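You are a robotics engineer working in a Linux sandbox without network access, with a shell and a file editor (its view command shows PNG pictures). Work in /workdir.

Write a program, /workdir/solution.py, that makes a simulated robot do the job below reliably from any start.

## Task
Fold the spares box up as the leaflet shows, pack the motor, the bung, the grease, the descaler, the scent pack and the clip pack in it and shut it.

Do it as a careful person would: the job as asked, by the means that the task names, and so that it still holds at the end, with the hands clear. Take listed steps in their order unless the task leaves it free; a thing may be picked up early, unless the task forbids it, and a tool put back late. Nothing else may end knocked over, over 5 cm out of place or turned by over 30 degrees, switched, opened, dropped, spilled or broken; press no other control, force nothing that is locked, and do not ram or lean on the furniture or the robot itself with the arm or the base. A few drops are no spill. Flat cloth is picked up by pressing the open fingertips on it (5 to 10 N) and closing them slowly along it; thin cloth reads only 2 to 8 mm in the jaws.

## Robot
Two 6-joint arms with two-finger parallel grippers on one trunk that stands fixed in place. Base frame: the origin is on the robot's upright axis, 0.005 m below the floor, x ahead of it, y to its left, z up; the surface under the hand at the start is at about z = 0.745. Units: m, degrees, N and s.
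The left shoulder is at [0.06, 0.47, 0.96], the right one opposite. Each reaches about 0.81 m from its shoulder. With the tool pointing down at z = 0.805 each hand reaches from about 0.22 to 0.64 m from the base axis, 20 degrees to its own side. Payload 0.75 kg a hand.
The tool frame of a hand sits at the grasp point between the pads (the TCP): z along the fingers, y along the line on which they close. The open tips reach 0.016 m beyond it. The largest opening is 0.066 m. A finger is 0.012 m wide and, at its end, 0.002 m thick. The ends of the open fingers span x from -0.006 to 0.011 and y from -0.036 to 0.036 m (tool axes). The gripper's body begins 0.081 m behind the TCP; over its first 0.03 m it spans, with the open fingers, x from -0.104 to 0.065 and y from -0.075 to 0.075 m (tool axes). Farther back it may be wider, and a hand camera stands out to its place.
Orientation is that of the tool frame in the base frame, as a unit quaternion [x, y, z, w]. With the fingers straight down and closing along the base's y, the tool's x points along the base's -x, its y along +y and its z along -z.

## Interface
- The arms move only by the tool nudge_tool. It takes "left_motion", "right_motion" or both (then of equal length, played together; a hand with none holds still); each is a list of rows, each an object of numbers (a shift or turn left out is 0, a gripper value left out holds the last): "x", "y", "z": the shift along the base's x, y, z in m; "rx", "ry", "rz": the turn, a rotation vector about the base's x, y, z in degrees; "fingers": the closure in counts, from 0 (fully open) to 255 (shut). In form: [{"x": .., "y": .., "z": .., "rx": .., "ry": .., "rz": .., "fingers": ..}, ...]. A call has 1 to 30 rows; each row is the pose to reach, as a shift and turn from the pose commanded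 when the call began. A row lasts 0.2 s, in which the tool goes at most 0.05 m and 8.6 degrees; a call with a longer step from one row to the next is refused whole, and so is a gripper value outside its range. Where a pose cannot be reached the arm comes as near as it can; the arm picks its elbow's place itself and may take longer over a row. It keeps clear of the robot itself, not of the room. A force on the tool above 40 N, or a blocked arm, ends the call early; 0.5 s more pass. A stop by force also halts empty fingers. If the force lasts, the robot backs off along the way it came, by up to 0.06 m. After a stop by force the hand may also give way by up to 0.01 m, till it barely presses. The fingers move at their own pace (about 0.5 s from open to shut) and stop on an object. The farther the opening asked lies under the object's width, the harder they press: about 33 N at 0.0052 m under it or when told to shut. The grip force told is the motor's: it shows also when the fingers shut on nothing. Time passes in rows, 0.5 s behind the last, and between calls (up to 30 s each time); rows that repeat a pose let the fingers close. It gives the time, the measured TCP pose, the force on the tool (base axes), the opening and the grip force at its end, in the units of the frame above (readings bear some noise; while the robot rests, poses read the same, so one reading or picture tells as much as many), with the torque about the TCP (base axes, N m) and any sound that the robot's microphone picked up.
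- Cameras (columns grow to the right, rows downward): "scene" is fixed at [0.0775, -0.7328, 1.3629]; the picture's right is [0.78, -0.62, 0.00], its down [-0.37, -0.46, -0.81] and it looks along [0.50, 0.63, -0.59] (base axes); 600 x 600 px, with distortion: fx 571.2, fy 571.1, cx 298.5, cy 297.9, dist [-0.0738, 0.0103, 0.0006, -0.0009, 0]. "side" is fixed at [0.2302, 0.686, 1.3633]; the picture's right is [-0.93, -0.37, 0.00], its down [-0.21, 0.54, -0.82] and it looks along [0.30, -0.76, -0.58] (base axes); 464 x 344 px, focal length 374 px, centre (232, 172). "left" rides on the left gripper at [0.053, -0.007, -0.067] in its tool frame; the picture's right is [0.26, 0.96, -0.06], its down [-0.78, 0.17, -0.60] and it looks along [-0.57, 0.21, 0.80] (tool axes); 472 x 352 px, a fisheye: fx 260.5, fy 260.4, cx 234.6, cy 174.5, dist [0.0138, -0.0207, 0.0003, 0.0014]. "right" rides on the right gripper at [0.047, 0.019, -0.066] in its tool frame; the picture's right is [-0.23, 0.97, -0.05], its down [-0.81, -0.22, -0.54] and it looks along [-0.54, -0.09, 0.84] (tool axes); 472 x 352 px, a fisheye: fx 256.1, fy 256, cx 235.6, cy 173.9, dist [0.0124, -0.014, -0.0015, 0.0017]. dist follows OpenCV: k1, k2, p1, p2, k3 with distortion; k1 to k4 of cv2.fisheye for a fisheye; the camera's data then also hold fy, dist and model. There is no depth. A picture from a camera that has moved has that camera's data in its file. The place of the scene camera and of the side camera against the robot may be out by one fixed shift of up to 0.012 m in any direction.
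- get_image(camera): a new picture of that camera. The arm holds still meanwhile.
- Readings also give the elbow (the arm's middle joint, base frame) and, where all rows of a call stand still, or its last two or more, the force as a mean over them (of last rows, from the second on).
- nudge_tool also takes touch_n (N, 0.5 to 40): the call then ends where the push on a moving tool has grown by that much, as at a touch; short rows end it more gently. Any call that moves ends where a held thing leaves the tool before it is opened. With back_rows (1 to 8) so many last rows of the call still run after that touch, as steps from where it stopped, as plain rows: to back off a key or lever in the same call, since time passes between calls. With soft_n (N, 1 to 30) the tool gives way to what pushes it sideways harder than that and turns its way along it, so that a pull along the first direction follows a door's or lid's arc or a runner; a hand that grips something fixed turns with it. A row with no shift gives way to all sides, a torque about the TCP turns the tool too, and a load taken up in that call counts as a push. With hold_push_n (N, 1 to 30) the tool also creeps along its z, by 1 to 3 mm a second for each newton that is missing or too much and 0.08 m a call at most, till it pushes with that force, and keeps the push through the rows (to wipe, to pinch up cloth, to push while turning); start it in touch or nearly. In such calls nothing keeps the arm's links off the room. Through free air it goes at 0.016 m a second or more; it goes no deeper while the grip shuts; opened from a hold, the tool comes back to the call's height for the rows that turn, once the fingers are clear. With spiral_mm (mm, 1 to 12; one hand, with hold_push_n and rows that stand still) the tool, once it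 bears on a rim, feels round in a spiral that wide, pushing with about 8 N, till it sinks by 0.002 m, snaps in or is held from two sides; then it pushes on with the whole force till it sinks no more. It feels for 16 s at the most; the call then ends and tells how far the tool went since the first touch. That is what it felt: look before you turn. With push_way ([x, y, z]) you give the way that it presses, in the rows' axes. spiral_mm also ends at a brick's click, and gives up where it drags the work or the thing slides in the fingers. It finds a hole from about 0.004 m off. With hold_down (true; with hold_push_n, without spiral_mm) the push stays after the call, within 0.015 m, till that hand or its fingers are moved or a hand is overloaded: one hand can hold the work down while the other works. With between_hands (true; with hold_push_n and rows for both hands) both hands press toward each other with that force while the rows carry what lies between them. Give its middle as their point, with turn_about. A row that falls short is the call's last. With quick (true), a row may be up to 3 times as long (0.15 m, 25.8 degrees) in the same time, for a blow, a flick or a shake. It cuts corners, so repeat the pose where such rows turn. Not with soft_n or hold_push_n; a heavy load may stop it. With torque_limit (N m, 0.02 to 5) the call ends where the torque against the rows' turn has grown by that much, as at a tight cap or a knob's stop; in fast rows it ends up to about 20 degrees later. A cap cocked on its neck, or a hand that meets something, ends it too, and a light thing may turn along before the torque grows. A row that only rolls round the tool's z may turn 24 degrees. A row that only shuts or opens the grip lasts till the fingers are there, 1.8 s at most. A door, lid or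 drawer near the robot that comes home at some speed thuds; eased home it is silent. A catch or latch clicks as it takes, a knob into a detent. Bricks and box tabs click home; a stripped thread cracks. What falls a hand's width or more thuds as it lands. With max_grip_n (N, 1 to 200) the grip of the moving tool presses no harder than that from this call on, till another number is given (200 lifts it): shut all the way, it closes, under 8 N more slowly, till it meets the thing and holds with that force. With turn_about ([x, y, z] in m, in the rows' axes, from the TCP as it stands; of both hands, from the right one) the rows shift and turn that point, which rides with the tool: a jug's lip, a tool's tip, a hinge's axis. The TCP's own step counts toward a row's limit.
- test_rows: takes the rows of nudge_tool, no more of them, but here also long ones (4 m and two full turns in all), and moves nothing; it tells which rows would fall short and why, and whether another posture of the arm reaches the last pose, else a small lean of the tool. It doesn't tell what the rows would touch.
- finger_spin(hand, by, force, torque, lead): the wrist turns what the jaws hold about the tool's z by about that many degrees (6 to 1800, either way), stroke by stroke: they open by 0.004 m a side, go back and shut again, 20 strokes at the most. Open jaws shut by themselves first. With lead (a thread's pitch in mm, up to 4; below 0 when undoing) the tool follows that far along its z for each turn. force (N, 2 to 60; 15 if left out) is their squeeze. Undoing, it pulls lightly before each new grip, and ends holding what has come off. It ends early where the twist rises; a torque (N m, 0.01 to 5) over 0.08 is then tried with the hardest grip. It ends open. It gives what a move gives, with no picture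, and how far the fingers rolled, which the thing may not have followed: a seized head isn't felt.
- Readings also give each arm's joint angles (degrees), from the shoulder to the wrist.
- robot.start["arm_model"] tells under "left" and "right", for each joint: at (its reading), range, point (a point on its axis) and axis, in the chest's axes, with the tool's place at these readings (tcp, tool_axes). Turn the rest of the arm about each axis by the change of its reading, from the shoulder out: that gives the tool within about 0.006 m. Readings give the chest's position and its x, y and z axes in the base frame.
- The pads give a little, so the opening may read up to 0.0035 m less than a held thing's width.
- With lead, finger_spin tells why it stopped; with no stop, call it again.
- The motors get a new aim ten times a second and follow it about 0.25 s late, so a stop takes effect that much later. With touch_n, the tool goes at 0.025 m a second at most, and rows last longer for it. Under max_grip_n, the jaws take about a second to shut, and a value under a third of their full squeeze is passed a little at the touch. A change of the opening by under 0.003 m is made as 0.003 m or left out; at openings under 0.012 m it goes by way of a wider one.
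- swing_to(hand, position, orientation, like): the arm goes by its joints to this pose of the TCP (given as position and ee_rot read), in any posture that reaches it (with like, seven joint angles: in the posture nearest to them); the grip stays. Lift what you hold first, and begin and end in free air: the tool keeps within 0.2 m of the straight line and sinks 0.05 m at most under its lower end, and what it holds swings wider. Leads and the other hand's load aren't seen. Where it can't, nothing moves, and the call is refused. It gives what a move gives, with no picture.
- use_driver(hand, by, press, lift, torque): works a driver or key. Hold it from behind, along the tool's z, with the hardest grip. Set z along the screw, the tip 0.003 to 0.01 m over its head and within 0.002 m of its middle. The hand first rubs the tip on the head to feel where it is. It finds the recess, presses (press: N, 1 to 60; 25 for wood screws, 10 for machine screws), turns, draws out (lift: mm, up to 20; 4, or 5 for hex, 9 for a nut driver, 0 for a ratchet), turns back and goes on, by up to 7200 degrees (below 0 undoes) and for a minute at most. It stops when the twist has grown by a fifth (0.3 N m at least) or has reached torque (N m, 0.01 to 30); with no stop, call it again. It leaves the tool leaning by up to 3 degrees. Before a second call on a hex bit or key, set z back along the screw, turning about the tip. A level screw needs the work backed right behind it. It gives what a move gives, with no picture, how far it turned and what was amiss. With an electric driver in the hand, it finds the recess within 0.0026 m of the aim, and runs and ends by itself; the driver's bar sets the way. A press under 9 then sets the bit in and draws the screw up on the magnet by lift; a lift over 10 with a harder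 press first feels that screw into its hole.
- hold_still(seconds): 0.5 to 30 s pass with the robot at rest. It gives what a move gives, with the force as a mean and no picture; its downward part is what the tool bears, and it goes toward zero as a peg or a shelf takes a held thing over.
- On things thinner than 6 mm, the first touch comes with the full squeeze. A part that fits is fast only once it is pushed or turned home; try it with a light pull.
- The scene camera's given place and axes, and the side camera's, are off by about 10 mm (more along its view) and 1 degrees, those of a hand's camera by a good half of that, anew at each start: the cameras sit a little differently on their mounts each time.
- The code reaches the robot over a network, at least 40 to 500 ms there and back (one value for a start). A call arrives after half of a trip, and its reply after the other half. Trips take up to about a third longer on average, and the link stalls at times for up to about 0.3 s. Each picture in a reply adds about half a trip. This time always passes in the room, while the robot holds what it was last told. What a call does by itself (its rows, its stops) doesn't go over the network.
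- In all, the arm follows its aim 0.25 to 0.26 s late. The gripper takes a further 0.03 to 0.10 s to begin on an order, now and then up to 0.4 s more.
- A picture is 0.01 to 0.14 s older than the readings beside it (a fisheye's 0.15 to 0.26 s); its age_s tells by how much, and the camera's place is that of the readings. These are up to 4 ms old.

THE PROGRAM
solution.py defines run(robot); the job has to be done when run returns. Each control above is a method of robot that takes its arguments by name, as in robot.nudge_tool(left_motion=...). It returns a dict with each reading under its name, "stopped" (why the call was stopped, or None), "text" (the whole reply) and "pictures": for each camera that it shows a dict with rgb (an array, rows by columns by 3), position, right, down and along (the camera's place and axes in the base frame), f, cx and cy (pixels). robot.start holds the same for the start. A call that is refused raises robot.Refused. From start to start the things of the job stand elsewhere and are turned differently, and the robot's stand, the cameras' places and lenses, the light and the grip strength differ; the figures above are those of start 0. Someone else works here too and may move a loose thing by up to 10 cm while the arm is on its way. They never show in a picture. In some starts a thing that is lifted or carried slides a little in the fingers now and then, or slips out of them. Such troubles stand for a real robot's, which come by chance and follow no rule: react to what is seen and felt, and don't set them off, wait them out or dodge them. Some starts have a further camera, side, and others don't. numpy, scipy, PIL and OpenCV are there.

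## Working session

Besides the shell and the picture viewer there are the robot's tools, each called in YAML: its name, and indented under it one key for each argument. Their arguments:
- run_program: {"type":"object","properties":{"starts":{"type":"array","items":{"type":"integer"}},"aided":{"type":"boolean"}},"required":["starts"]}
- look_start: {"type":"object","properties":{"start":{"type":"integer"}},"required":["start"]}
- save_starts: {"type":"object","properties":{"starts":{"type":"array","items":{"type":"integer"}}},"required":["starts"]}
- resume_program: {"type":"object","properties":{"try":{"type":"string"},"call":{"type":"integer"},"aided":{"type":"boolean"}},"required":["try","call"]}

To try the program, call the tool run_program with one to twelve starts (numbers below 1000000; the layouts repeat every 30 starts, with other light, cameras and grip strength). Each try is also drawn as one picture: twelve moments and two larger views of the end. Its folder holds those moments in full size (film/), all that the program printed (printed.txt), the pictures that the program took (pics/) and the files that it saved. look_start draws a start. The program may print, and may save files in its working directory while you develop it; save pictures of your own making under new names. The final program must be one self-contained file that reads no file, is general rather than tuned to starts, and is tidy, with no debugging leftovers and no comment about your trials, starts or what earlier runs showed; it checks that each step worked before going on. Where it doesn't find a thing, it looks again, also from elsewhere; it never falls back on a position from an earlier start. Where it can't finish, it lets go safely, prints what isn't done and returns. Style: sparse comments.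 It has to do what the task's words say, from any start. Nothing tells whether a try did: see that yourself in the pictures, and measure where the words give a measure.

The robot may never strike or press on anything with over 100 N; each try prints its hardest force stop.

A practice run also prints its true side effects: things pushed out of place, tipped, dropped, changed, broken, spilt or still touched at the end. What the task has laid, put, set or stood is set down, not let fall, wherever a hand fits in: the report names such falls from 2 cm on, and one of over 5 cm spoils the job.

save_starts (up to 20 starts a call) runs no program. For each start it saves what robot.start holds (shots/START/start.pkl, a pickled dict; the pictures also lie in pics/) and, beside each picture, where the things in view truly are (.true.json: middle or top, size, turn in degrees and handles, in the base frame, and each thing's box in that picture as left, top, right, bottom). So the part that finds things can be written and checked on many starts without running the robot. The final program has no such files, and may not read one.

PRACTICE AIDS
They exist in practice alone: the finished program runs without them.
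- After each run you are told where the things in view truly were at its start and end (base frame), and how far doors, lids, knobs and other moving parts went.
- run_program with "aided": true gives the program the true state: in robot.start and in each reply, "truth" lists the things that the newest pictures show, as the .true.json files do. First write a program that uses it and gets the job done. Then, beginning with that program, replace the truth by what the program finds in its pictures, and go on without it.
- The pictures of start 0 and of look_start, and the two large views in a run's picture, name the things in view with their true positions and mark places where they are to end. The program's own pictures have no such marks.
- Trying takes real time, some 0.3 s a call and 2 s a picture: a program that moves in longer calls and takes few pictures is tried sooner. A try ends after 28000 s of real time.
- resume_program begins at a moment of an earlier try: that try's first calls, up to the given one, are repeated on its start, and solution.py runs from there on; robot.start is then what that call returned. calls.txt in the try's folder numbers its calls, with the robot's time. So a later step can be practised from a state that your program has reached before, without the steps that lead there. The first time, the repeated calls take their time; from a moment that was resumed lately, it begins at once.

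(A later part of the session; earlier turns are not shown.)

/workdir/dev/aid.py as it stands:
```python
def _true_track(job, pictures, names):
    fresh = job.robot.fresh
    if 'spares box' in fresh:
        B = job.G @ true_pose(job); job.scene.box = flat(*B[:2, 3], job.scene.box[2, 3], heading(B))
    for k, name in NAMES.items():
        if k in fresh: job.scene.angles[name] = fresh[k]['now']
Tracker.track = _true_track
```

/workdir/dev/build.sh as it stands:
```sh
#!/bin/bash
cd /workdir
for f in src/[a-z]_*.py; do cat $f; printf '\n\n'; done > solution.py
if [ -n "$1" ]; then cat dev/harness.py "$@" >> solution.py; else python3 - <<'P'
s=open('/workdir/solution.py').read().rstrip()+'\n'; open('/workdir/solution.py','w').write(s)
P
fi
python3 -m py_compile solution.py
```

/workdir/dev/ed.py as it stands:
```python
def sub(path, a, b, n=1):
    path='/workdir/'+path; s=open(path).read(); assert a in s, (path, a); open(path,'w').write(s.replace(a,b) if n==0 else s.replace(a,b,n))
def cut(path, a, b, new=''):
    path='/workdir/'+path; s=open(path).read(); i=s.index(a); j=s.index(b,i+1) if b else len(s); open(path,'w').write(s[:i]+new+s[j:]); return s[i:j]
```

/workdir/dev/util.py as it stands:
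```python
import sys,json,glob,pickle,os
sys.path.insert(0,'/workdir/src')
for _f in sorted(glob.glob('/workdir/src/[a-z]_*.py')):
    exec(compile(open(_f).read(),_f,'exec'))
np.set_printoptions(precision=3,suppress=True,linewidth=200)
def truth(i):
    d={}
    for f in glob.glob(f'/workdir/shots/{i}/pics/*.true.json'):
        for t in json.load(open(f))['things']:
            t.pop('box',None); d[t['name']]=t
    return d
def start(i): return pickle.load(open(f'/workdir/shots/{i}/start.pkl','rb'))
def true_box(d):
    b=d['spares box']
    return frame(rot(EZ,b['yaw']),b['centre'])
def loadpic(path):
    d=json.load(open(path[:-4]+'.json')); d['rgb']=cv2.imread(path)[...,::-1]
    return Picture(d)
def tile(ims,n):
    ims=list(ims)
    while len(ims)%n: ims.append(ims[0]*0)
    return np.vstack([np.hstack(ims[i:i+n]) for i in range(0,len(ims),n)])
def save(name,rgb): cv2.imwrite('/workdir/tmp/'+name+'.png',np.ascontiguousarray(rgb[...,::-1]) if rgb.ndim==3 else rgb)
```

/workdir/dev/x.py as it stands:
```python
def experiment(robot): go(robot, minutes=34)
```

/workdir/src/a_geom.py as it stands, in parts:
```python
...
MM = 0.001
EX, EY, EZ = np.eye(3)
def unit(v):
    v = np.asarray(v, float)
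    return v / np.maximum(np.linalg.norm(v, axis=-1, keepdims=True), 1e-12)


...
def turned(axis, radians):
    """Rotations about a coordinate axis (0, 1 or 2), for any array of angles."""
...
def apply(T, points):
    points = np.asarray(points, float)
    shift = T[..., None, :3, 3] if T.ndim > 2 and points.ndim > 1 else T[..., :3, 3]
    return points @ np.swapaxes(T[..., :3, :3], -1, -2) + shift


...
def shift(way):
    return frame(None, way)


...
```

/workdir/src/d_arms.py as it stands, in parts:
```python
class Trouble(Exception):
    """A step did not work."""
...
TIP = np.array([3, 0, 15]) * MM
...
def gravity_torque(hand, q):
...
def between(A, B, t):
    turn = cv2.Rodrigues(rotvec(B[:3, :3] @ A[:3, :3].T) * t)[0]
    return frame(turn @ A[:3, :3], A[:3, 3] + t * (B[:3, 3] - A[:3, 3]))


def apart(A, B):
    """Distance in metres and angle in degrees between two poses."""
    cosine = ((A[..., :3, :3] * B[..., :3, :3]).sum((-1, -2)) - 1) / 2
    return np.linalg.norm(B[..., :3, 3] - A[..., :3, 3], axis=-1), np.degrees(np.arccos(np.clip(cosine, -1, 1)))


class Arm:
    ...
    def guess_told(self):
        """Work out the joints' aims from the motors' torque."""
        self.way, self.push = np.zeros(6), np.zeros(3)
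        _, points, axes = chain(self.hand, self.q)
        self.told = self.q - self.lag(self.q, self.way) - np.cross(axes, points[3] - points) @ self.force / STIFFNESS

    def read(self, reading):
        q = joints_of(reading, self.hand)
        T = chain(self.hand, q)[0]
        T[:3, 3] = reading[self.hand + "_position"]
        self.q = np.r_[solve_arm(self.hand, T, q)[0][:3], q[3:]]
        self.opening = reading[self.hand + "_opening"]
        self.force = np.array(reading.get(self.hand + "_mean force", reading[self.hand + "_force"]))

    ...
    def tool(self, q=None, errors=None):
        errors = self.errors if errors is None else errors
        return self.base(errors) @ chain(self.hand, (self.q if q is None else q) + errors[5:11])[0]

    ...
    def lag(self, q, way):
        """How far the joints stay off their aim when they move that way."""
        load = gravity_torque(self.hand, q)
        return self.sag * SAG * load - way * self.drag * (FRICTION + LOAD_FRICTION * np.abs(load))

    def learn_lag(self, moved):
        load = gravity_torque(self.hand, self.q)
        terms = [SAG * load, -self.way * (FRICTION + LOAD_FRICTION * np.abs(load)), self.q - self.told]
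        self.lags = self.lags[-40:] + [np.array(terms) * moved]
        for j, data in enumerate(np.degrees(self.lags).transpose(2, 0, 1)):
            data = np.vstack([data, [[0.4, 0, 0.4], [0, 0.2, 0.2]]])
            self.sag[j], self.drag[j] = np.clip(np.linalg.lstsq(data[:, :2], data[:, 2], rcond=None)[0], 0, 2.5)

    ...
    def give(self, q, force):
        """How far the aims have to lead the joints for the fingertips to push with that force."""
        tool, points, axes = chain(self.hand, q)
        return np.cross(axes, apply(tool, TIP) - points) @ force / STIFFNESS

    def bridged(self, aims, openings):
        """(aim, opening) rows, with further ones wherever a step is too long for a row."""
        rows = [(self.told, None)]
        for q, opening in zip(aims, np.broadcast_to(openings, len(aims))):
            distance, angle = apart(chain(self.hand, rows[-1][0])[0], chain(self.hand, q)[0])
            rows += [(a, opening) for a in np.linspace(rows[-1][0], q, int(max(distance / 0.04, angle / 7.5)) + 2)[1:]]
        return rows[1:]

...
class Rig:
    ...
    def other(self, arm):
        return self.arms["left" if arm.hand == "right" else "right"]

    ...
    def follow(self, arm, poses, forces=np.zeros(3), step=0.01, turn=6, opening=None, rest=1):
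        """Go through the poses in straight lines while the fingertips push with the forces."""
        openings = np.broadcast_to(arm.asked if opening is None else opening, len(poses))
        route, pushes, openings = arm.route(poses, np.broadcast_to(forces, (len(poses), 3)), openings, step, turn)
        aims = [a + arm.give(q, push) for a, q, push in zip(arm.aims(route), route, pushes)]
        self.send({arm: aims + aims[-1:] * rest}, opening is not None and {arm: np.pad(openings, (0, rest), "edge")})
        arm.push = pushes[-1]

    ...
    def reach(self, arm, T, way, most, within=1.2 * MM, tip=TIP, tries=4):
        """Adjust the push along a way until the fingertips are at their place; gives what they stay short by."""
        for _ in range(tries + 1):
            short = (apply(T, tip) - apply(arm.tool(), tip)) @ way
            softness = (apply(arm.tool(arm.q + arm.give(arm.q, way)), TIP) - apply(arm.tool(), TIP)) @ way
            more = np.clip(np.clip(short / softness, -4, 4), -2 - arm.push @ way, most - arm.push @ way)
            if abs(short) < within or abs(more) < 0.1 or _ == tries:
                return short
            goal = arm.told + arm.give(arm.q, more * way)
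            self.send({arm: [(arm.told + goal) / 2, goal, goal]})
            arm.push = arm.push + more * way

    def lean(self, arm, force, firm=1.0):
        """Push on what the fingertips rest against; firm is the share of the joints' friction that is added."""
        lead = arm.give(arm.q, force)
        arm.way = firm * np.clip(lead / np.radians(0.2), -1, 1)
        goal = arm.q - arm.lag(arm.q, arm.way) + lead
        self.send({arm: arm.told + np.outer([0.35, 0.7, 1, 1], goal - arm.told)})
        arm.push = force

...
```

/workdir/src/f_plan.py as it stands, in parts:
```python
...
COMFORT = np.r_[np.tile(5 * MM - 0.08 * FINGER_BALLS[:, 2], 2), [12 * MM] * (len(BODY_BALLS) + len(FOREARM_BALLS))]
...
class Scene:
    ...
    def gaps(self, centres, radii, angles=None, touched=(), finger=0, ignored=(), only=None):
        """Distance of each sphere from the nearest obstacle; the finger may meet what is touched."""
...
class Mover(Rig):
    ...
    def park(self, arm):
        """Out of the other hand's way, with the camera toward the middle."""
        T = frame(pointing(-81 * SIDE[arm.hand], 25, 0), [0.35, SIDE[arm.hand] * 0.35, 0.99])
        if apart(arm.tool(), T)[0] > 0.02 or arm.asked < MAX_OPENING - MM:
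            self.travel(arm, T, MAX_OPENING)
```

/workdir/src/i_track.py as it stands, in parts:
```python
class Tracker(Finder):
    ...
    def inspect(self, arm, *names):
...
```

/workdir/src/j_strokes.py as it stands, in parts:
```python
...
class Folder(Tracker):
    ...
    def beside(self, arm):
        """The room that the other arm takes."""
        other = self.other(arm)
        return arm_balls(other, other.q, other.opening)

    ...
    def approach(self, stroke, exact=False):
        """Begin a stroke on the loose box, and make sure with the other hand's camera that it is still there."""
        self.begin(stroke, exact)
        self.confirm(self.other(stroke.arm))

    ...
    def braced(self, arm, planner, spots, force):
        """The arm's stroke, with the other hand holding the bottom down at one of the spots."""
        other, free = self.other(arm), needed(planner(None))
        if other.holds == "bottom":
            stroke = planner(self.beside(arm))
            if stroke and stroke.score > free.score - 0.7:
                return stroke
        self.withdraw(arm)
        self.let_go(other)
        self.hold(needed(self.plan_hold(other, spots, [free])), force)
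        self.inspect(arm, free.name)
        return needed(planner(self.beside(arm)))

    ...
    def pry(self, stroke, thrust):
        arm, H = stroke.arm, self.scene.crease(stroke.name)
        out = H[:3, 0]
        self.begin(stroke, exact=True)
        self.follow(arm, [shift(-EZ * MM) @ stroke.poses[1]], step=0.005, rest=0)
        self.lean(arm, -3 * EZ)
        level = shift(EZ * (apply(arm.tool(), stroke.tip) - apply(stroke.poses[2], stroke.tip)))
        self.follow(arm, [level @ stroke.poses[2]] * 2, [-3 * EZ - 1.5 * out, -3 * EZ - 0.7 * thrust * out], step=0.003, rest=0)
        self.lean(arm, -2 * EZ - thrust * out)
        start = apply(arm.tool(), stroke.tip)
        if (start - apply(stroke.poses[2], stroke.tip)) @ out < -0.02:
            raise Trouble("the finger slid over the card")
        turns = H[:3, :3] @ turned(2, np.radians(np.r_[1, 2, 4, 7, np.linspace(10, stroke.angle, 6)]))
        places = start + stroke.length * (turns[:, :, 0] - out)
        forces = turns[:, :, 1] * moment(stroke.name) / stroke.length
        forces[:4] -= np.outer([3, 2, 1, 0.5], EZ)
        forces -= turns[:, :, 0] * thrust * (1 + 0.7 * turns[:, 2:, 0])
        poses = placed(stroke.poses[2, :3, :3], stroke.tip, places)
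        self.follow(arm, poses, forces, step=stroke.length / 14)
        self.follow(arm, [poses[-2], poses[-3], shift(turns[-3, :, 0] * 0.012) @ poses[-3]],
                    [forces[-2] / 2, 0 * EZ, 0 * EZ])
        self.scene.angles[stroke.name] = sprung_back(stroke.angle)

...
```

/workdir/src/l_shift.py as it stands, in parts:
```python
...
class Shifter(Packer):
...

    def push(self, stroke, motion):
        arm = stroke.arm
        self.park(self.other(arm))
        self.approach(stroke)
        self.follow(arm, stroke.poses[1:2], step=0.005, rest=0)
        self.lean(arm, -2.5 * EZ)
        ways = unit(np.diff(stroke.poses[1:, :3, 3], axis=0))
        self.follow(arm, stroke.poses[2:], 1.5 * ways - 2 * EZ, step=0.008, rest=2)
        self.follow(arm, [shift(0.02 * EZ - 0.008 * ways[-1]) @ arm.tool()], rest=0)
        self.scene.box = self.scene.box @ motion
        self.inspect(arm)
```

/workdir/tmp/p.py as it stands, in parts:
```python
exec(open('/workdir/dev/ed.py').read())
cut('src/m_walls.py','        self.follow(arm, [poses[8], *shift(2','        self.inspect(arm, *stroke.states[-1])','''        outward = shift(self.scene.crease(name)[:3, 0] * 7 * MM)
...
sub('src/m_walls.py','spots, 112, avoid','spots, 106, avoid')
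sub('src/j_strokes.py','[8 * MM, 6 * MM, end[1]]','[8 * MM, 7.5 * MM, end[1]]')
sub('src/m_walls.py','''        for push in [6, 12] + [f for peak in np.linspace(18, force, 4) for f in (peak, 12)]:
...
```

```bash
cd /workdir && python3 - <<'P'
exec(open('dev/ed.py').read())
sub('src/d_arms.py','''        self.way, self.push = np.zeros(6), np.zeros(3)
''','''        self.way, self.push, self.arrivals = np.zeros(6), np.zeros(3), 0
''')
sub('src/d_arms.py','''    def learn_lag(self, moved):
        load = gravity_torque(self.hand, self.q)
''','''    def learn_lag(self, moved):
        self.arrivals += 1
        self.told = self.told + (self.q - self.told - self.lag(self.q, self.way)) * moved / min(self.arrivals + 2, 8)
        load = gravity_torque(self.hand, self.q)
''')
sub('src/d_arms.py','''    def bridged(self''','''    def yielding(self, force):
        """How far that force moves the free fingertips."""
        return apply(self.tool(self.q + self.give(self.q, force)), TIP) - apply(self.tool(), TIP)

    def bridged(self''')
sub('src/d_arms.py','''            softness = (apply(arm.tool(arm.q + arm.give(arm.q, way)), TIP) - apply(arm.tool(), TIP)) @ way
            more = np.clip(np.clip(short / softness, -4, 4)''','''            more = np.clip(np.clip(short / (arm.yielding(way) @ way), -4, 4)''')
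cut('src/l_shift.py','    def push(self, stroke','','''    def push(self, stroke, motion):
        """The fingertips slide on the table, or just over it where friction would wedge them in."""
        arm, poses = stroke.arm, stroke.poses[1:]
        self.park(self.other(arm))
        self.approach(stroke)
        self.follow(arm, poses[:1], step=0.005, rest=0)
        self.lean(arm, -2.5 * EZ)
        ways, rise = unit(np.diff(poses[:, :3, 3], axis=0)), arm.yielding(EZ)
        wedging = (ways @ rise).max() / rise[2]
        level, lift, press = (arm.tool() - poses[0])[2, 3], 0.7 * MM * (wedging > 0.45), 2 * (wedging <= 0.45)
        count = int(apart(poses[0], poses[-1])[0] / (0.015 if wedging > 0.15 else 0.04)) + 1
        for done in np.linspace(0, len(ways) - 1e-6, count + 1)[1:]:
            goal, way = between(*poses[int(done):][:2], done % 1), ways[int(done)]
            self.follow(arm, [shift(EZ * (level + lift)) @ goal], (0.5 + press / 2) * way - press * EZ, step=0.007)
            for _ in range(3):
                if arm.force @ way < -12 and arm.force[2] > 10:
                    level, lift, press = (arm.tool() - goal)[2, 3], lift + MM, 0
                    self.follow(arm, [shift(EZ * (lift + MM)) @ arm.tool(), shift(EZ * (level + lift)) @ goal], step=0.005)
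            lift -= max(0, (arm.tool() - goal)[2, 3] - level - 1.2 * MM)
        self.follow(arm, [shift(0.02 * EZ - 0.008 * ways[-1]) @ arm.tool()], rest=0)
        self.scene.box = self.scene.box @ motion
        self.inspect(arm)
''')
sub('src/j_strokes.py','''            if stroke and stroke.score > free.score - 0.7:
                return stroke
''','''            if stroke and stroke.score > free.score - 0.7 and all(
                    (self.scene.gaps(*self.beside(arm), state, ("table", "bottom")) > COMFORT / 2).all() for state in stroke.states):
                return stroke
''')
cut('src/j_strokes.py','        self.follow(arm, [level @ stroke.poses[2]] * 2','        turns = H[:3, :3] @ turned(2, np.radians(np.r_[1, 2, 4','''        self.follow(arm, [level @ stroke.poses[2]] * 2, [-1.5 * EZ - 1.5 * out, -1.5 * EZ - 0.7 * thrust * out], step=0.003, rest=0)
        for hop in (1, 2, 3, 0):
            self.lean(arm, -2 * EZ - thrust * out)
            start = apply(arm.tool(), stroke.tip)
            short = (start - apply(stroke.poses[2], stroke.tip)) @ out
            if short < 3 * MM or not hop:
                break
            self.follow(arm, shift(hop * MM * EZ) @ [arm.tool(), level @ stroke.poses[2]], step=0.003)
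        if short < -0.02:
            raise Trouble("the finger slid over the card")
''')
P
cat src/k_pack.py src/n_lid.py; cat dev/dry.py | head -60
```

```text
CELLS = [(x * MM, y * MM) for x in (0, -51, 51) for y in (-27, 40)]
PAD = np.array([3, 0, 9]) * MM
GENTLE_GRIP = 10
WORK_ROOM = 0.075


def off_blank(box, points):
    """How far points lie from the flat blank, seen from above."""
    points = apply(inv(box), points) * [1, 1, 0]
    return np.min([block_distance(points, *slab) for slab in SLABS.values()], 0)


class Packer(Folder):
    """Picks the loose things up and sets them down."""

    def off_work(self, points):
        return np.minimum(off_blank(self.place, points), off_blank(self.first_place, points))

    def grips(self, arm, thing, rough):
        """Tool poses in the thing's frame with which the arm can take it, and their merits."""
        yaws = np.arange(0, 360, 15)
        if not thing.rounded:
            yaws = np.add.outer([0, 180], [0, -12, 12, -24, 24] if rough else [0]).ravel()
            yaws = np.r_[yaws, [90, 270] * bool(thing.size[0] < (0.057 if rough else 0.05))]
        R = pointing(*np.transpose([(yaw, tilt, roll) for yaw in yaws for tilt in range(0, 66, 8) for roll in (0, 180)]))
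        R = np.concatenate([R @ turned(0, np.radians(lean)) for lean in [0, -8, 8] + [-16, 16, -24, 24] * rough])
        grips = placed(R, PAD, EZ * max(thing.size[2] - 9 * MM, (17 if thing.name == "bung" else 11) * MM))
        grips = grips[posture_margin(*arm.solve(thing.pose @ grips)) > 0]
        askew = 0 if thing.rounded else np.minimum(2, 3 * abs(grips[:, 0, 1]))
        return grips, -0.5 * (1 + grips[:, 2, 2]) - 4 * abs(grips[:, 2, 1]) - askew

    def plan_carry(self, arm, thing, places, merits, rough=False):
        """A grip on the thing and the best of the places to set it down."""
        grips, quality = self.grips(arm, thing, rough)
        g, k = np.indices((len(grips), len(places))).reshape(2, -1)
        wide, ajar = MAX_OPENING, thing.size[1] + 3 * MM
        take, leave = thing.pose @ grips[g], np.array(places)[k] @ grips[g]
        paths = np.stack([take @ shift(-0.045 * EZ), take, leave, shift(0.06 * EZ) @ leave], 1)
        merit = np.array(merits)[k] + quality[g]
        self.scene.things.remove(thing)
        i, score = self.choose(arm, paths, merit, [wide, wide, ajar, ajar], None, ("table", "bottom"), 0, self.beside(arm))
        self.scene.things.append(thing)
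        return i is not None and Stroke(arm, paths[i], wide, score, thing=thing, place=k[i], grip=grips[g[i]], cell=None)

    def plan_packing(self, arm, thing):
        free = [cell for cell in CELLS if cell not in [t.cell for t in self.scene.things]]
        options = [(cell, yaw) for cell in free for yaw in range(-90, 270, 15 if thing.rounded else 180)]
        places = [self.scene.box @ flat(*cell, HALF_CARD * MM, yaw) for cell, yaw in options]
        stroke = self.plan_carry(arm, thing, places, [-0.6 * bool(cell[0]) for cell, _ in options])
        if stroke:
            stroke.cell = options[stroke.place][0]
        return stroke

    def plan_staging(self, arm, thing):
        """Bring a thing to a free place in easy reach."""
        spots = np.array([(x, SIDE[arm.hand] * y, self.scene.table) for x in np.arange(0.3, 0.62, 0.015)
                          for y in np.arange(0.22, 0.62, 0.015)])
        room = np.min([self.scene.gaps(spots + EZ * 0.01, np.zeros(1), ignored=("table", thing)),
                       self.off_work(spots) - 0.02, TABLE_GRID.read(self.scene.inland, spots) + 0.02], 0)
        merits = 20 * np.minimum(room, 0.08) - 3 * abs(np.linalg.norm((spots - arm.shoulder)[:, :2], axis=1) - 0.43)
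        spot = spots[np.argmax(merits - np.linalg.norm(spots - thing.pose[:3, 3], axis=1))]
        turns = np.arange(0, 360, 15)
        return self.plan_carry(arm, thing, flat(*spot, bearing(arm, spot) + turns), -abs(np.sin(np.radians(turns))), rough=True)

    def carry(self, stroke):
        arm, thing = stroke.arm, stroke.thing
        before, take, leave, above = stroke.poses
        self.begin(stroke, exact=True)
        if not self.still_there(arm, thing):
            raise Trouble("the %s is not where it was" % thing.name)
        self.follow(arm, [take])
        self.fingers(arm, 0, max_grip_n=GENTLE_GRIP)
        if arm.opening < 0.014:
            self.follow(arm, [take, before], opening=MAX_OPENING)
            raise Trouble("the jaws missed the " + thing.name)
        self.scene.things.remove(thing)
        arm.load = thing.balls()
        arm.load[:, :3] = apply(inv(stroke.grip), arm.load[:, :3])
        self.carried = stroke
        self.follow(arm, [shift(0.03 * EZ) @ take], step=0.015)
        self.travel(arm, above if stroke.cell else shift(0.03 * EZ) @ leave, exact=True, near=stroke.route[-1])
        self.set_down(leave)
        thing.cell = stroke.cell

    def set_down(self, pose):
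        arm, thing = self.carried.arm, self.carried.thing
        self.follow(arm, [shift(0.01 * EZ) @ pose, shift(0.004 * EZ) @ pose, pose], step=0.014)
        if arm.opening < 0.012:
            raise Trouble("the %s has left the jaws" % thing.name)
        self.fingers(arm, min(MAX_OPENING, arm.opening + 7 * MM), max_grip_n=GENTLE_GRIP)
        arm.load, thing.pose, self.carried = NO_LOAD, pose @ inv(self.carried.grip), None
        self.scene.things.append(thing)
        self.follow(arm, [shift(0.06 * EZ) @ pose], step=0.015)
        self.fingers(arm, arm.asked, max_grip_n=200)

    def end_carry(self):
        """Put the carried thing back, or note where it left the jaws."""
        stroke, arm = self.carried, self.carried.arm
        self.wait(1)
        if arm.opening > 0.012:
            self.travel(arm, shift(0.03 * EZ) @ stroke.poses[1], near=stroke.route[1])
            return self.set_down(stroke.poses[1])
        stroke.thing.pose = flat(*arm.tool()[:2, 3], self.scene.table, 0)
        self.scene.things.append(stroke.thing)
        arm.load, self.carried = NO_LOAD, None
        self.fingers(arm, 0.03, max_grip_n=200)

    def examine(self, thing):
        """The arm on the thing's side, after a close look at the thing."""
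        arm = self.arms["left" if thing.pose[1, 3] > 0 else "right"]
        self.let_go(arm)
        self.withdraw(self.other(arm))
        if not self.check_thing(arm, thing):
            self.scene.things.remove(thing)
            raise Trouble("the %s is not where it was" % thing.name)
        return arm

    def set_aside(self, thing):
        self.carry(needed(self.plan_staging(self.examine(thing), thing)))
        thing.staged = True

    def pack(self, thing):
        arm = self.examine(thing)
        stroke = self.plan_packing(arm, thing)
        if not stroke or stroke.score < -1.6 and not thing.staged:
            stroke, thing.staged = self.plan_staging(arm, thing) or stroke, True
        self.carry(needed(stroke))
WINGS = [("wing", 1), ("wing", -1)]
# back wall, lid (degrees), the finger's place along the lid (mm), the hand's elevation, which finger it is
LOWERING_KEYS = [(10, 0, 172, 32, -1), (0.7, 0, 150, 32, -1), (0.7, 0, 138, 32, -1), (25, 0, 130, 30, -1),
                 (55, 5, 130, 25, -1), (90, 14, 130, 4, -1), (90, 14, 68, 4, -1), (90, 14, 64, 14, -1), (90, 14, 124, 25, 1),
                 (90, 16, 50, 42, 1), (90, 40, 50, 44, 1), (90, 66, 52, 0, 1), (90, 73, 53, 0, 1), (90, 81, 54, 0, 1)]


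class Closer(Builder):
    """Bends the lid's wings and flap and shuts the lid."""

    def plan_turn(self, arm, name, spots, angle):
        """The jaws take a flap of the raised lid at a spot (radius, place along the crease) and turn it."""
        start, back = self.scene.angles[name], self.scene.angles["back"]
        grips, at = pairs(leaning(85), np.insert(np.array(spots, float) * MM, 1, 0, 1))
        best = None
        for short, sink in ((s, k) for s in (0, 10, 20, 30) for k in (0, 0.5, 0.9)):
            states = [{name: start + t * (angle - short - start), "back": back * (1 - sink * t * t)}
                      for t in (0, *np.linspace(0, 1, 7))]
            turns = np.array([self.scene.crease(name, s) @ frame(rot(EZ, s[name])) for s in states])
            paths = turns @ placed(grips, TIP, at)[:, None]
            paths[:, 0] = paths[:, 0] @ shift(-0.04 * EZ)
            merit = -0.5 * grips[:, 2, 2] ** 2 - 3 * np.linalg.norm(at - at[0], axis=1) - short / 25 - sink / 10
            i, score = self.choose(arm, paths, merit, [0.036] * 2 + [3 * MM] * 6, states, [name], 0, self.beside(arm),
                                   best.score if best else -np.inf)
            if i is not None:
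                best = Stroke(arm, paths[i], 0.036, score, name=name, states=states)
        return best

    def turn_panel(self, name, angle):
        arm, spots = self.aft, (0, 20, -20) if name == "flap" else [-name[1] * y for y in (250, 230, 205)]
        self.withdraw(self.fore)
        stroke = needed(self.plan_turn(arm, name, [(28, spot) for spot in spots], angle))
        angles = np.array([state[name] for state in stroke.states])
        self.approach(stroke)
        self.pinch(stroke)
        self.follow(arm, stroke.poses[2:], turn=5, rest=6)
        last = int(np.argmin(abs(angles - sprung_back(angles[-1] - 8))))
        self.scene.angles.update(stroke.states[last])
        self.follow(arm, stroke.poses[-2:last - 1:-1])
        self.fingers(arm, 0.02)
        arm.holds = None
        self.follow(arm, [shift(EZ * 0.03) @ stroke.poses[last] @ shift(-0.04 * EZ)])
        self.inspect(arm, name, "back")

    def plan_raise(self, arm):
        """The jaws take a wing and lift the lid by it."""
        best = None
        for name, angle in ((wing, a) for a in (85, 75, 65, 55) for wing in WINGS):
            states = [{}] + [{"back": a} for a in np.linspace(self.scene.angles["back"], angle, 7)]
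            grips, at = pairs(leaning(85), [np.array([28, 0, -name[1] * y]) * MM for y in (225, 205, 190)])
            turns = np.array([self.scene.crease(name, s) for s in states]) @ frame(rot(EZ, self.scene.angles[name]))
            paths = turns @ placed(grips, TIP, at)[:, None]
            paths[:, 0] = shift(0.035 * EZ) @ paths[:, 0]
            i, score = self.choose(arm, paths, (angle - 85) / 25 - 0.5 * grips[:, 2, 2] ** 2, [0.024] * 2 + [3 * MM] * 6,
                                   states, [name], 0, self.beside(arm), best.score if best else -np.inf)
            if i is not None:
                best = Stroke(arm, paths[i], 0.024, score, name=name)
        return best

    def lift_lid(self):
        """Bend the lid up once, so that it stays off the table and a finger can get under it."""
        arm = self.aft
        self.withdraw(self.fore)
        stroke = needed(self.plan_raise(arm))
        self.approach(stroke)
        self.pinch(stroke)
        self.follow(arm, stroke.poses[2:], step=0.015, rest=15)
        self.follow(arm, stroke.poses[-2:1:-1], step=0.015)
        self.scene.angles["back"] = 10
        self.let_go(arm)
        self.inspect(arm, "lid", "back")

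    def plan_lowering(self, arm):
        """The lower finger lifts the lid, the upper one takes over, and the lower one ends behind the back wall."""
        states = [{}] * 3 + [{"back": key[0], "lid": key[1]} for key in LOWERING_KEYS[3:]]
        H, frames = self.scene.crease("back"), []
        for raised, lid, radius, hand, finger in LOWERING_KEYS:
            tip = (rot(EZ, raised) @ [51, 0, 0] + rot(EZ, raised + lid) @ [radius, -2, 0]) * MM
            R = rot(EZ, hand or np.degrees(np.arcsin((2.5 * MM - tip[0]) / MAX_OPENING)))
            frames.append(H @ frame(R, tip - finger * R[:, 1] * MAX_OPENING / 2))
        return self.plan_jaws(arm, np.array(frames), [0], [MAX_OPENING] * len(frames), states, LID + ["table"], self.beside(arm))

    def plan_tuck(self, arm):
        """The shut fingertips push the lid's flap in behind the front wall."""
        rest = self.scene.angles["flap"]
        keys = [(66, rest, 22), (66, rest, 2), (66, (rest + 108) / 2, 2), (66, 108, 2), (72, 108, 2), (78, 106, 2)]
        states = [{"back": 90, "lid": lid, "flap": flap} for lid, flap, _ in keys]
        places = [apply(self.scene.crease("flap", s), rot(EZ, flap) @ [24, -off, 0] * MM) for s, (_, flap, off) in zip(states, keys)]
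        frames = frame(self.scene.crease("back")[:3, :3] @ rot(EZ, 142), np.array(places))
        return self.plan_jaws(arm, frames, [0], [0] * len(keys), states, LID + FRONT, self.beside(arm))

    def press_lid(self, R):
        arm, ahead = self.fore, self.scene.box[:3, 1]
        T = placed(R, TIP, apply(self.scene.box, [0, -0.055, 0.053]))
        self.follow(arm, [shift(EZ * 0.045 - ahead * 0.05) @ T, shift(EZ * 0.045) @ T], rest=0)
        self.follow(arm, [T], -3 * EZ, step=0.005)
        self.reach(arm, T, -EZ, 9)
        self.follow(arm, [shift(EZ * 0.06 - ahead * 0.05) @ T])

    def shut_lid(self):
        fore, aft, ahead = self.fore, self.aft, self.scene.box[:3, 1]
        self.withdraw(fore)
        low = needed(self.plan_lowering(aft))
        self.approach(low)
        tuck = needed(self.plan_tuck(fore))
        backstop = placed(tuck.poses[0, :3, :3], tuck.tip, apply(self.scene.box, [0, -0.086, 0.035]))
        self.travel(fore, shift(-ahead * 0.03) @ backstop, 0, near=tuck.route[0])
        self.follow(fore, [backstop])
        self.follow(aft, low.poses[1:6], step=0.012)
        self.follow(aft, low.poses[6:10], step=0.008)
        self.follow(aft, low.poses[10:12], -2 * EZ - ahead, step=0.005)
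        self.reach(aft, low.poses[11], -EZ, 6)
        self.follow(fore, [shift(-ahead * 0.035) @ backstop, shift(-ahead * 0.02) @ tuck.poses[0]], rest=0)
        self.follow(fore, tuck.poses[:4], np.outer([0, 0, 1.5, 1.5], ahead), step=0.005)
        self.reach(fore, tuck.poses[3], ahead, 7)
        self.together({aft: (low.poses[11:], -5 * EZ - 2.5 * ahead), fore: (tuck.poses[3:], fore.push)}, 5)
        self.reach(aft, low.poses[-1], -EZ, 12)
        self.follow(fore, [shift(EZ * 0.01 - ahead * 0.03) @ tuck.poses[-1]])
        self.press_lid(tuck.poses[0, :3, :3])
        self.follow(aft, [aft.tool() @ shift(-0.07 * EZ)])
        self.scene.angles.update(back=88, lid=90, flap=89)
        self.park(aft)
        self.inspect(fore, "lid", "back", "flap")
"""Kinematic dry run: python3 dev/dry.py LAYOUT[:x,y,yaw] ... ; env V=1 verbose, UNTIL=label, FROM=..."""
exec(open('/workdir/dev/util.py').read())
import time, traceback
np.set_printoptions(precision=1,suppress=True,linewidth=200)
V=int(os.environ.get('V',0)); UNTIL=os.environ.get('UNTIL'); notes=[]; clock=[0]
def send(self, aims, openings=None, **o):
    clock[0]+=0.8+0.2*max(len(a.bridged(q,None)) for a,q in aims.items())
    for arm, qs in aims.items():
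        m=posture_margin(*solve_arm(arm.hand,chain(arm.hand,np.array(qs))[0],np.array(qs)))
        if m[-1]<-0.1: notes.append('posture%s%.1f'%(arm.hand[0],m.min()))
        arm.told = qs[-1]; arm.q = qs[-1] + arm.lag(qs[-1], arm.way)
        if openings and arm in openings:
            arm.asked = np.ravel(openings[arm])[-1]; arm.opening=arm.asked or (0.035 if o.get('max_grip_n')==10 else 0.0084 if arm.holds=='front' else 0.0023 if arm.holds else 0)
        c,r=arm_balls(arm,np.array(qs),arm.opening); oth=self.other(arm)
        g=ball_gaps(c,r,*arm_balls(oth,oth.q,oth.opening)).min()
        if g<0.008 and len(aims)==1: notes.append('arms%d'%(g*1000))
Rig.send=send; STIFFNESS=STIFFNESS*1e3
Rig.look=lambda s,a:None; Arm.learn_lag=lambda s,m:None
def check_thing(self,arm,thing): self.view(arm,thing.pose[:3,3]+EZ*THING_LEVEL,0.2,lambda s:-8*s[:,2]); return True
Finder.check_thing=check_thing; Finder.still_there=lambda *a:True
Tracker.track=lambda *a:True; Tracker.confirm=lambda *a:None; Surveyor.develop=lambda s,p:p
_begin=Folder.begin
def begin(self,s,exact=False):
    R = self.scene.box[:3, :3].T @ s.poses[-1][:3, :3]; z = R[:, 2]; az, tilt = np.degrees(np.arctan2(z[1], z[0])), np.degrees(np.arccos(-z[2])); r = pointing(az, tilt, 0).T @ R
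    notes.append('%s%.1f'%(s.arm.hand[0].upper(),s.score)+(' (%.0f,%.0f,%.0f)'%(az,tilt,np.degrees(np.arctan2(r[1,0],r[0,0]))) if V else '')); _begin(self,s,exact)
Folder.begin=begin
class Done(Exception): pass
def act(self,action,args):
    if self.doing==UNTIL: raise Done
    if action==self.lock_front: self.clicks=2
    t=time.time(); notes.clear(); tag=action.__name__+','.join(str(getattr(a,'name',a))[:16] for a in args[:1]).replace("'",'').replace(' ','')
    try: action(*args)
    except Trouble as e:
        print('\n  FAIL',tag,e,[f.name for f in traceback.extract_tb(e.__traceback__)][1:],notes)
        globals()['failed']=self,action,args; raise Done
    if action==self.push_blank:
        self.scene.box=between(self.before,self.scene.box,rng.normal(1,0.1))@flat(*rng.normal(0,0.003,2),0,rng.normal(0,1)); tag='push>%.0f'%misplacement(self.scene.box,self.place)
    self.before=self.scene.box
    if V or any(not n[0].isupper() or float(n[1:])<-1.5 for n in notes) or 'drag' in tag: print(tag,*notes,*(['%.1fs'%(time.time()-t)] if V else []),end='\n' if V else '; ',flush=True)
Job.act=act
def setup(spec):
    i=int(spec.split(':')[0]); d=truth(i)
    class Fake: start=start(i)
    job=Job(Fake); sc=job.scene; sc.box=true_box(d); sc.table=sc.box[2,3]-0.0016
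    g=TABLE_GRID; P=g.points(sc.table); green=np.zeros(g.shape,bool)
    for p in Fake.start['pictures'].values():
        p=Picture(p); t=sample(p.rgb,p.project(P)).astype(int); green|=(t[...,1]*2>1.1*(t[...,0]+t[...,2])+3)&(t[...,1]>1.03*t[...,0])&(apply(inv(p.pose),P)[...,2]>0.1)
    green=patches(grown(grown(green,-2),2),2000); sc.inland=rectangle_depth(g.xy[green],g.xy)
    F=flat(max(0.62,apply(sc.box,OUTLINE[0])[:,0].max()+0.03,*[d[k]['centre'][0]+0.06 for k in KINDS if abs(d[k]['centre'][1])<0.25]),0,sc.table,0)
    sc.blocks={'leaflet':(F@frame(rot(EY,18)),[-0.004,-0.22,0],[0.35,0.22,0.3])}
    sc.things=[Thing(k,flat(*d[k]['centre'][:2],sc.table,d[k]['yaw']),np.array(KINDS[k][0])*MM,KINDS[k][1]) for k in KINDS]
    if ':' in spec:
        x,y,yaw=map(float,spec.split(':')[1].split(',')); sc.box=flat(x*MM,y*MM,sc.box[2,3],yaw); sc.inland+=1
    job.choose_place(); job.before=sc.box
    if ':' in spec:
        job.place=job.first_place=sc.box
        for t,(x,y) in zip(sc.things,[(.4,-.4),(.5,-.4),(.45,-.5),(.4,.52),(.5,.52),(.6,.45)]): t.pose[:2,3]=x,y; t.pose[:3,:3]=np.eye(3)
    return job
rng=np.random.default_rng(0)
if __name__=='__main__':
```

```bash
cd /workdir && timeout 500 python3 dev/dry.py 16 11 2>&1 | tail -8 && echo 'def experiment(robot): go(robot, minutes=38)' > dev/x.py && dev/build.sh dev/trace.py dev/aid.py dev/x.py
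```

```text
== 16 x400/400 miss 5: packdescaler R-1.7; | 12 s cpu, 1304 s sim
== 11 x400/400 miss 8: packscentpack R-1.6; | 10 s cpu, 1219 s sim
```

run_program:
  starts: [16,11]
  aided: true

```text
start 16: the program ran to its end; ended at 1320 s after 630 calls; force stops 2, the hardest at 44 N; side effects: spares left side is still touched; picture: runs/062_start16/film.png
truly, at the start (base frame, m): spares box middle [0.354, 0.079, 0.734], turned -12.0 degrees; motor middle [0.562, 0.438, 0.747], turned 141.0 degrees; spares box inside top [0.354, 0.081, 0.735], turned -12.0 degrees; bung middle [0.403, -0.223, 0.743], turned -148.0 degrees; grease middle [0.581, 0.317, 0.743], turned -135.0 degrees; descaler middle [0.299, -0.186, 0.744], turned -169.0 degrees; scent pack middle [0.301, 0.476, 0.744], turned 167.0 degrees; clip pack middle [0.515, -0.169, 0.741], turned 87.0 degrees; spares box inner wall middle [0.32, -0.082, 0.734], turned to -0.0 degrees (shut 90.0, open 0.0); spares box wall top middle [0.326, -0.054, 0.734], turned to -0.0 degrees (shut 90.0, open 0.0); spares box front wall middle [0.332, -0.026, 0.734], turned to -0.0 degrees (shut 90.0, open 0.0); spares box left front ear middle [0.217, -0.002, 0.734], turned to -0.0 degrees (shut 90.0, open 0.0); spares box lid middle [0.396, 0.284, 0.734], turned to 0.0 degrees (shut 90.0, open 0.0); spares box lid flap middle [0.416, 0.379, 0.734], turned to 0.0 degrees (shut 90.0, open 0.0); spares box right front ear middle [0.447, -0.05, 0.734], turned to -0.0 degrees (shut 90.0, open 0.0); spares box left side middle [0.239, 0.103, 0.734], turned to 0.0 degrees (shut 90.0, open 0.0)
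truly, at the end (base frame, m): spares box middle [0.398, 0.014, 0.745], turned 1.0 degrees; motor middle [0.562, 0.438, 0.747], turned 141.0 degrees; spares box inside top [0.398, 0.016, 0.746], turned 1.0 degrees; bung middle [0.487, -0.534, 0.743], turned -156.0 degrees; grease middle [0.496, 0.521, 0.743], turned -128.0 degrees; descaler middle [0.485, -0.43, 0.744], turned -174.0 degrees; scent pack middle [0.301, 0.476, 0.744], turned 167.0 degrees; clip pack middle [0.469, -0.326, 0.741], turned 20.0 degrees; spares box left side middle [0.305, 0.015, 0.77], turned to 87.8 degrees (shut 90.0, open 0.0); spares box left back ear middle [0.332, 0.092, 0.761], turned to 91.4 degrees (shut 90.0, open 0.0); spares box inner wall middle [0.4, -0.072, 0.819], turned to 66.5 degrees (shut 90.0, open 0.0); spares box left front ear middle [0.337, -0.064, 0.782], turned to 85.7 degrees (shut 90.0, open 0.0); spares box wall top middle [0.401, -0.093, 0.803], turned to 23.5 degrees (shut 90.0, open 0.0); spares box back wall middle [0.395, 0.12, 0.734], turned to 7.3 degrees (shut 90.0, open 0.0); spares box front wall middle [0.4, -0.08, 0.778], turned to 52.4 degrees (shut 90.0, open 0.0); spares box right front ear middle [0.465, -0.061, 0.784], turned to 85.6 degrees (shut 90.0, open 0.0)
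truly, parts that move: spares box inner wall turns from 90 (shut) to 0 (open) degrees: -0 at the start, -0 to 118.3 on the way, 66.5 at the end; spares box wall top turns from 90 (shut) to 0 (open) degrees: -0 at the start, -0 to 97.1 on the way, 23.5 at the end; spares box front wall turns from 90 (shut) to 0 (open) degrees: -0 at the start, -3 to 90.8 on the way, 52.4 at the end; spares box left front ear turns from 90 (shut) to 0 (open) degrees: -0 at the start, -27.9 to 153.7 on the way, 85.7 at the end; spares box lid turns from 90 (shut) to 0 (open) degrees: 0 at the start, -0.2 to 0 on the way, -0 at the end; spares box lid flap turns from 90 (shut) to 0 (open) degrees: 0 at the start, 0 to 0 on the way, 0 at the end; spares box right front ear turns from 90 (shut) to 0 (open) degrees: -0 at the start, -14.7 to 154.6 on the way, 85.6 at the end; spares box left side turns from 90 (shut) to 0 (open) degrees: 0 at the start, 0 to 146.9 on the way, 87.8 at the end
#0 start  [349 79 -12]
#64 set_aside grease L-0.0 [349 79 -12]
#80 set_aside clip pack R-0.0 [349 79 -12]
#95 set_aside descaler R-0.0 [349 79 -12]
#113 set_aside bung R-0.0 [349 79 -12]
#131 push_blank  L-0.2 [380 -27 -6]
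#153 push_blank  R-0.1 [386 -0 -4]
#169 push_blank  R-0.2 [402 -0 0]
#183 lift_side 1 L-0.8 R-0.0 [403 1 1] FE+=14
#209 lift_side 1 R-1.0 [403 1 1] S+=20 FE+=9
#222 lift_side -1 R-0.0 [403 2 1] FE-=13(0)
#233 lift_side -1 R-0.5 [403 2 1] S-=20 FE-=7
#244 draw_side S- L-0.8 R-0.0 [404 2 1] S-=55
#266 crimp S- 156 L-0.6 [408 2 1] S-=79 FE-=-1
#283 crimp S- 156 L-0.7 [410 3 1] S-=85 FE-=-8 BE-=-10
#297 draw_side S+ L-0.8 R-1.3 [410 3 1] S+=60
#318 crimp S+ 156 L-1.2 [406 4 1] S+=76
#336 crimp S+ 156 L-0.7 [402 8 1] S+=81 FE+=-0
#349 crimp S+ 156 L-0.5 [399 10 1]
#362 turn_ear FE+ L-0.7 R-0.1 [399 10 1] FE+=52
#380 crease_ear FE+ 154 R-0.5 [399 10 1] S+=77 FE+=85
#391 turn_ear FE- R-0.1 [399 10 1] S-=82 FE-=52
#399 crease_ear FE- 154 R-0.3 [399 10 1] S-=80 FE-=85
#411 turn_ear BE+ R-0.9 L-0.1 [399 10 1] S+=80 BE+=58(0)
#431 crease_ear BE+ 164 L-0.3 [399 10 1] S+=76 BE+=91
#440 turn_ear BE- L-0.2 [399 10 1] BE-=58(-10)
#448 crease_ear BE- 164 L-0.2 [399 10 1] BE-=90(-10)
#461 raise_front  L-0.5 R-0.8 [402 12 3] front=40 S-=88 BE-=92
#482 roll_front  R-0.5 [399 11 2] front=52 rim=56 inner=53 S+=89(76)
#500 roll_front  R-0.4 [399 11 2]
rolling the front wall over: stopped in row 20 (right hand): the force on the tool passed its limit at 44 N (the readings are from after the stop); the commanded pose is now the measured one
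#513 roll_front  L-0.4 R-0.2 [399 11 2] ERR[-5 -6 1] rim=56(39) inner=53(57)
rolling the front wall over: stopped in row 21 (right hand): the force on the tool passed its limit at 44 N (the readings are from after the stop); the commanded pose is now the measured one
#535 roll_front  L-0.4 R-0.2 [396 21 1] rim=39 inner=63
#560 roll_front  R-0.5 [397 23 2] rim=34 FE+=89(85)
#577 roll_front  R-0.6 [392 21 2] inner=66
#596 roll_front  R-0.6 [392 12 2] rim=24 back=7 FE+=86
#613 roll_front  R-0.3 [393 14 1]
end call 630 sim 1319.3
  File "solution.py", line 2524, in go
    try: job.work()
  File "solution.py", line 2360, in work
    raise Trouble("it did not work after several tries")
devstate.Trouble: it did not work after several tries

real time 1252

start 11: the program ran to its end; ended at 655 s after 270 calls; force stops 0; side effects: spares is still touched; picture: runs/062_start11/film.png
truly, at the start (base frame, m): spares box middle [0.45, 0.072, 0.732], turned -29.0 degrees; motor middle [0.271, -0.252, 0.745], turned 78.0 degrees; spares box inside top [0.451, 0.073, 0.733], turned -29.0 degrees; bung middle [0.67, 0.401, 0.741], turned -159.0 degrees; grease middle [0.531, -0.258, 0.742], turned 2.0 degrees; descaler middle [0.526, 0.452, 0.742], turned -75.0 degrees; scent pack middle [0.31, -0.363, 0.743], turned 109.0 degrees; clip pack middle [0.4, 0.356, 0.74], turned -57.0 degrees; spares box left lid wing middle [0.46, 0.309, 0.732], turned to 0.0 degrees (shut 90.0, open 0.0); spares box lid middle [0.551, 0.255, 0.732], turned to 0.0 degrees (shut 90.0, open 0.0); spares box left back ear middle [0.399, 0.222, 0.732], turned to 0.0 degrees (shut 90.0, open 0.0); spares box lid flap middle [0.598, 0.34, 0.732], turned to 0.0 degrees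 (shut 90.0, open 0.0); spares box back wall middle [0.502, 0.166, 0.732], turned to -0.0 degrees (shut 90.0, open 0.0); spares box right lid wing middle [0.646, 0.206, 0.732], turned to 0.0 degrees (shut 90.0, open 0.0); spares box inner wall middle [0.371, -0.073, 0.732], turned to -0.0 degrees (shut 90.0, open 0.0); spares box left side middle [0.348, 0.128, 0.732], turned to 0.0 degrees (shut 90.0, open 0.0)
truly, at the end (base frame, m): spares box middle [0.412, 0.009, 0.732], turned 6.0 degrees; motor middle [0.438, -0.306, 0.745], turned 101.0 degrees; spares box inside top [0.412, 0.011, 0.733], turned 6.0 degrees; bung middle [0.67, 0.401, 0.741], turned -159.0 degrees; grease middle [0.531, -0.258, 0.742], turned 2.0 degrees; descaler middle [0.526, 0.452, 0.742], turned -75.0 degrees; scent pack middle [0.31, -0.363, 0.743], turned 109.0 degrees; clip pack middle [0.487, 0.567, 0.74], turned -167.0 degrees; spares box back wall middle [0.4, 0.115, 0.732], turned to 0.0 degrees (shut 90.0, open 0.0); spares box left side middle [0.295, -0.004, 0.732], turned to 0.0 degrees (shut 90.0, open 0.0); spares box right side middle [0.528, 0.022, 0.732], turned to 0.0 degrees (shut 90.0, open 0.0); spares box front wall middle [0.423, -0.098, 0.732], turned to 0.0 degrees (shut 90.0, open 0.0); spares box left back ear middle [0.284, 0.102, 0.732], turned to 0.0 degrees (shut 90.0, open 0.0); spares box right front ear middle [0.538, -0.068, 0.759], turned to 66.8 degrees (shut 90.0, open 0.0); spares box right back ear middle [0.516, 0.128, 0.732], turned to 0.1 degrees (shut 90.0, open 0.0); spares box wall top middle [0.427, -0.126, 0.732], turned to -0.0 degrees (shut 90.0, open 0.0)
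truly, parts that move: spares box left lid wing turns from 90 (shut) to 0 (open) degrees: 0 at the start, 0 to 0 on the way, 0 at the end; spares box lid turns from 90 (shut) to 0 (open) degrees: 0 at the start, 0 to 0 on the way, 0 at the end; spares box left back ear turns from 90 (shut) to 0 (open) degrees: 0 at the start, 0 to 0.1 on the way, 0 at the end; spares box lid flap turns from 90 (shut) to 0 (open) degrees: 0 at the start, 0 to 0 on the way, 0 at the end; spares box back wall turns from 90 (shut) to 0 (open) degrees: -0 at the start, -0 to -0 on the way, 0 at the end; spares box right lid wing turns from 90 (shut) to 0 (open) degrees: 0 at the start, 0 to 0 on the way, 0 at the end; spares box inner wall turns from 90 (shut) to 0 (open) degrees: -0 at the start, -0 to -0 on the way, -0 at the end; spares box left side turns from 90 (shut) to 0 (open) degrees: 0 at the start, 0 to 0 on the way, 0 at the end
#0 start  [447 70 -29]
#63 set_aside clip pack L-0.0 [447 70 -29]
#81 set_aside motor R-0.0 [447 70 -29]
#98 push_blank  L-0.2 [418 1 -21]
#115 push_blank  L-1.0 [409 5 -16]
#128 push_blank  L-0.4 [392 2 -4]
#143 push_blank  R-0.2 [403 2 -1]
#157 lift_side 1 L-0.7 R-0.0 [403 3 -1] FE+=15
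#183 lift_side 1 R-1.0 [410 8 6] FE+=29
#196 lift_side 1 R-1.5 [409 7 6] FE+=62
#210 lift_side 1 R-1.5 [409 7 6] FE+=64
#223 lift_side 1 R-1.5 [409 7 6]
#235 lift_side 1 R-1.5 [409 7 6]
#247 lift_side 1 R-1.5 [409 7 6]
#258 lift_side 1 R-1.5 [409 7 6]
end call 270 sim 653.7
  File "solution.py", line 2524, in go
    try: job.work()
  File "solution.py", line 2360, in work
    raise Trouble("it did not work after several tries")
devstate.Trouble: it did not work after several tries

real time 542
```

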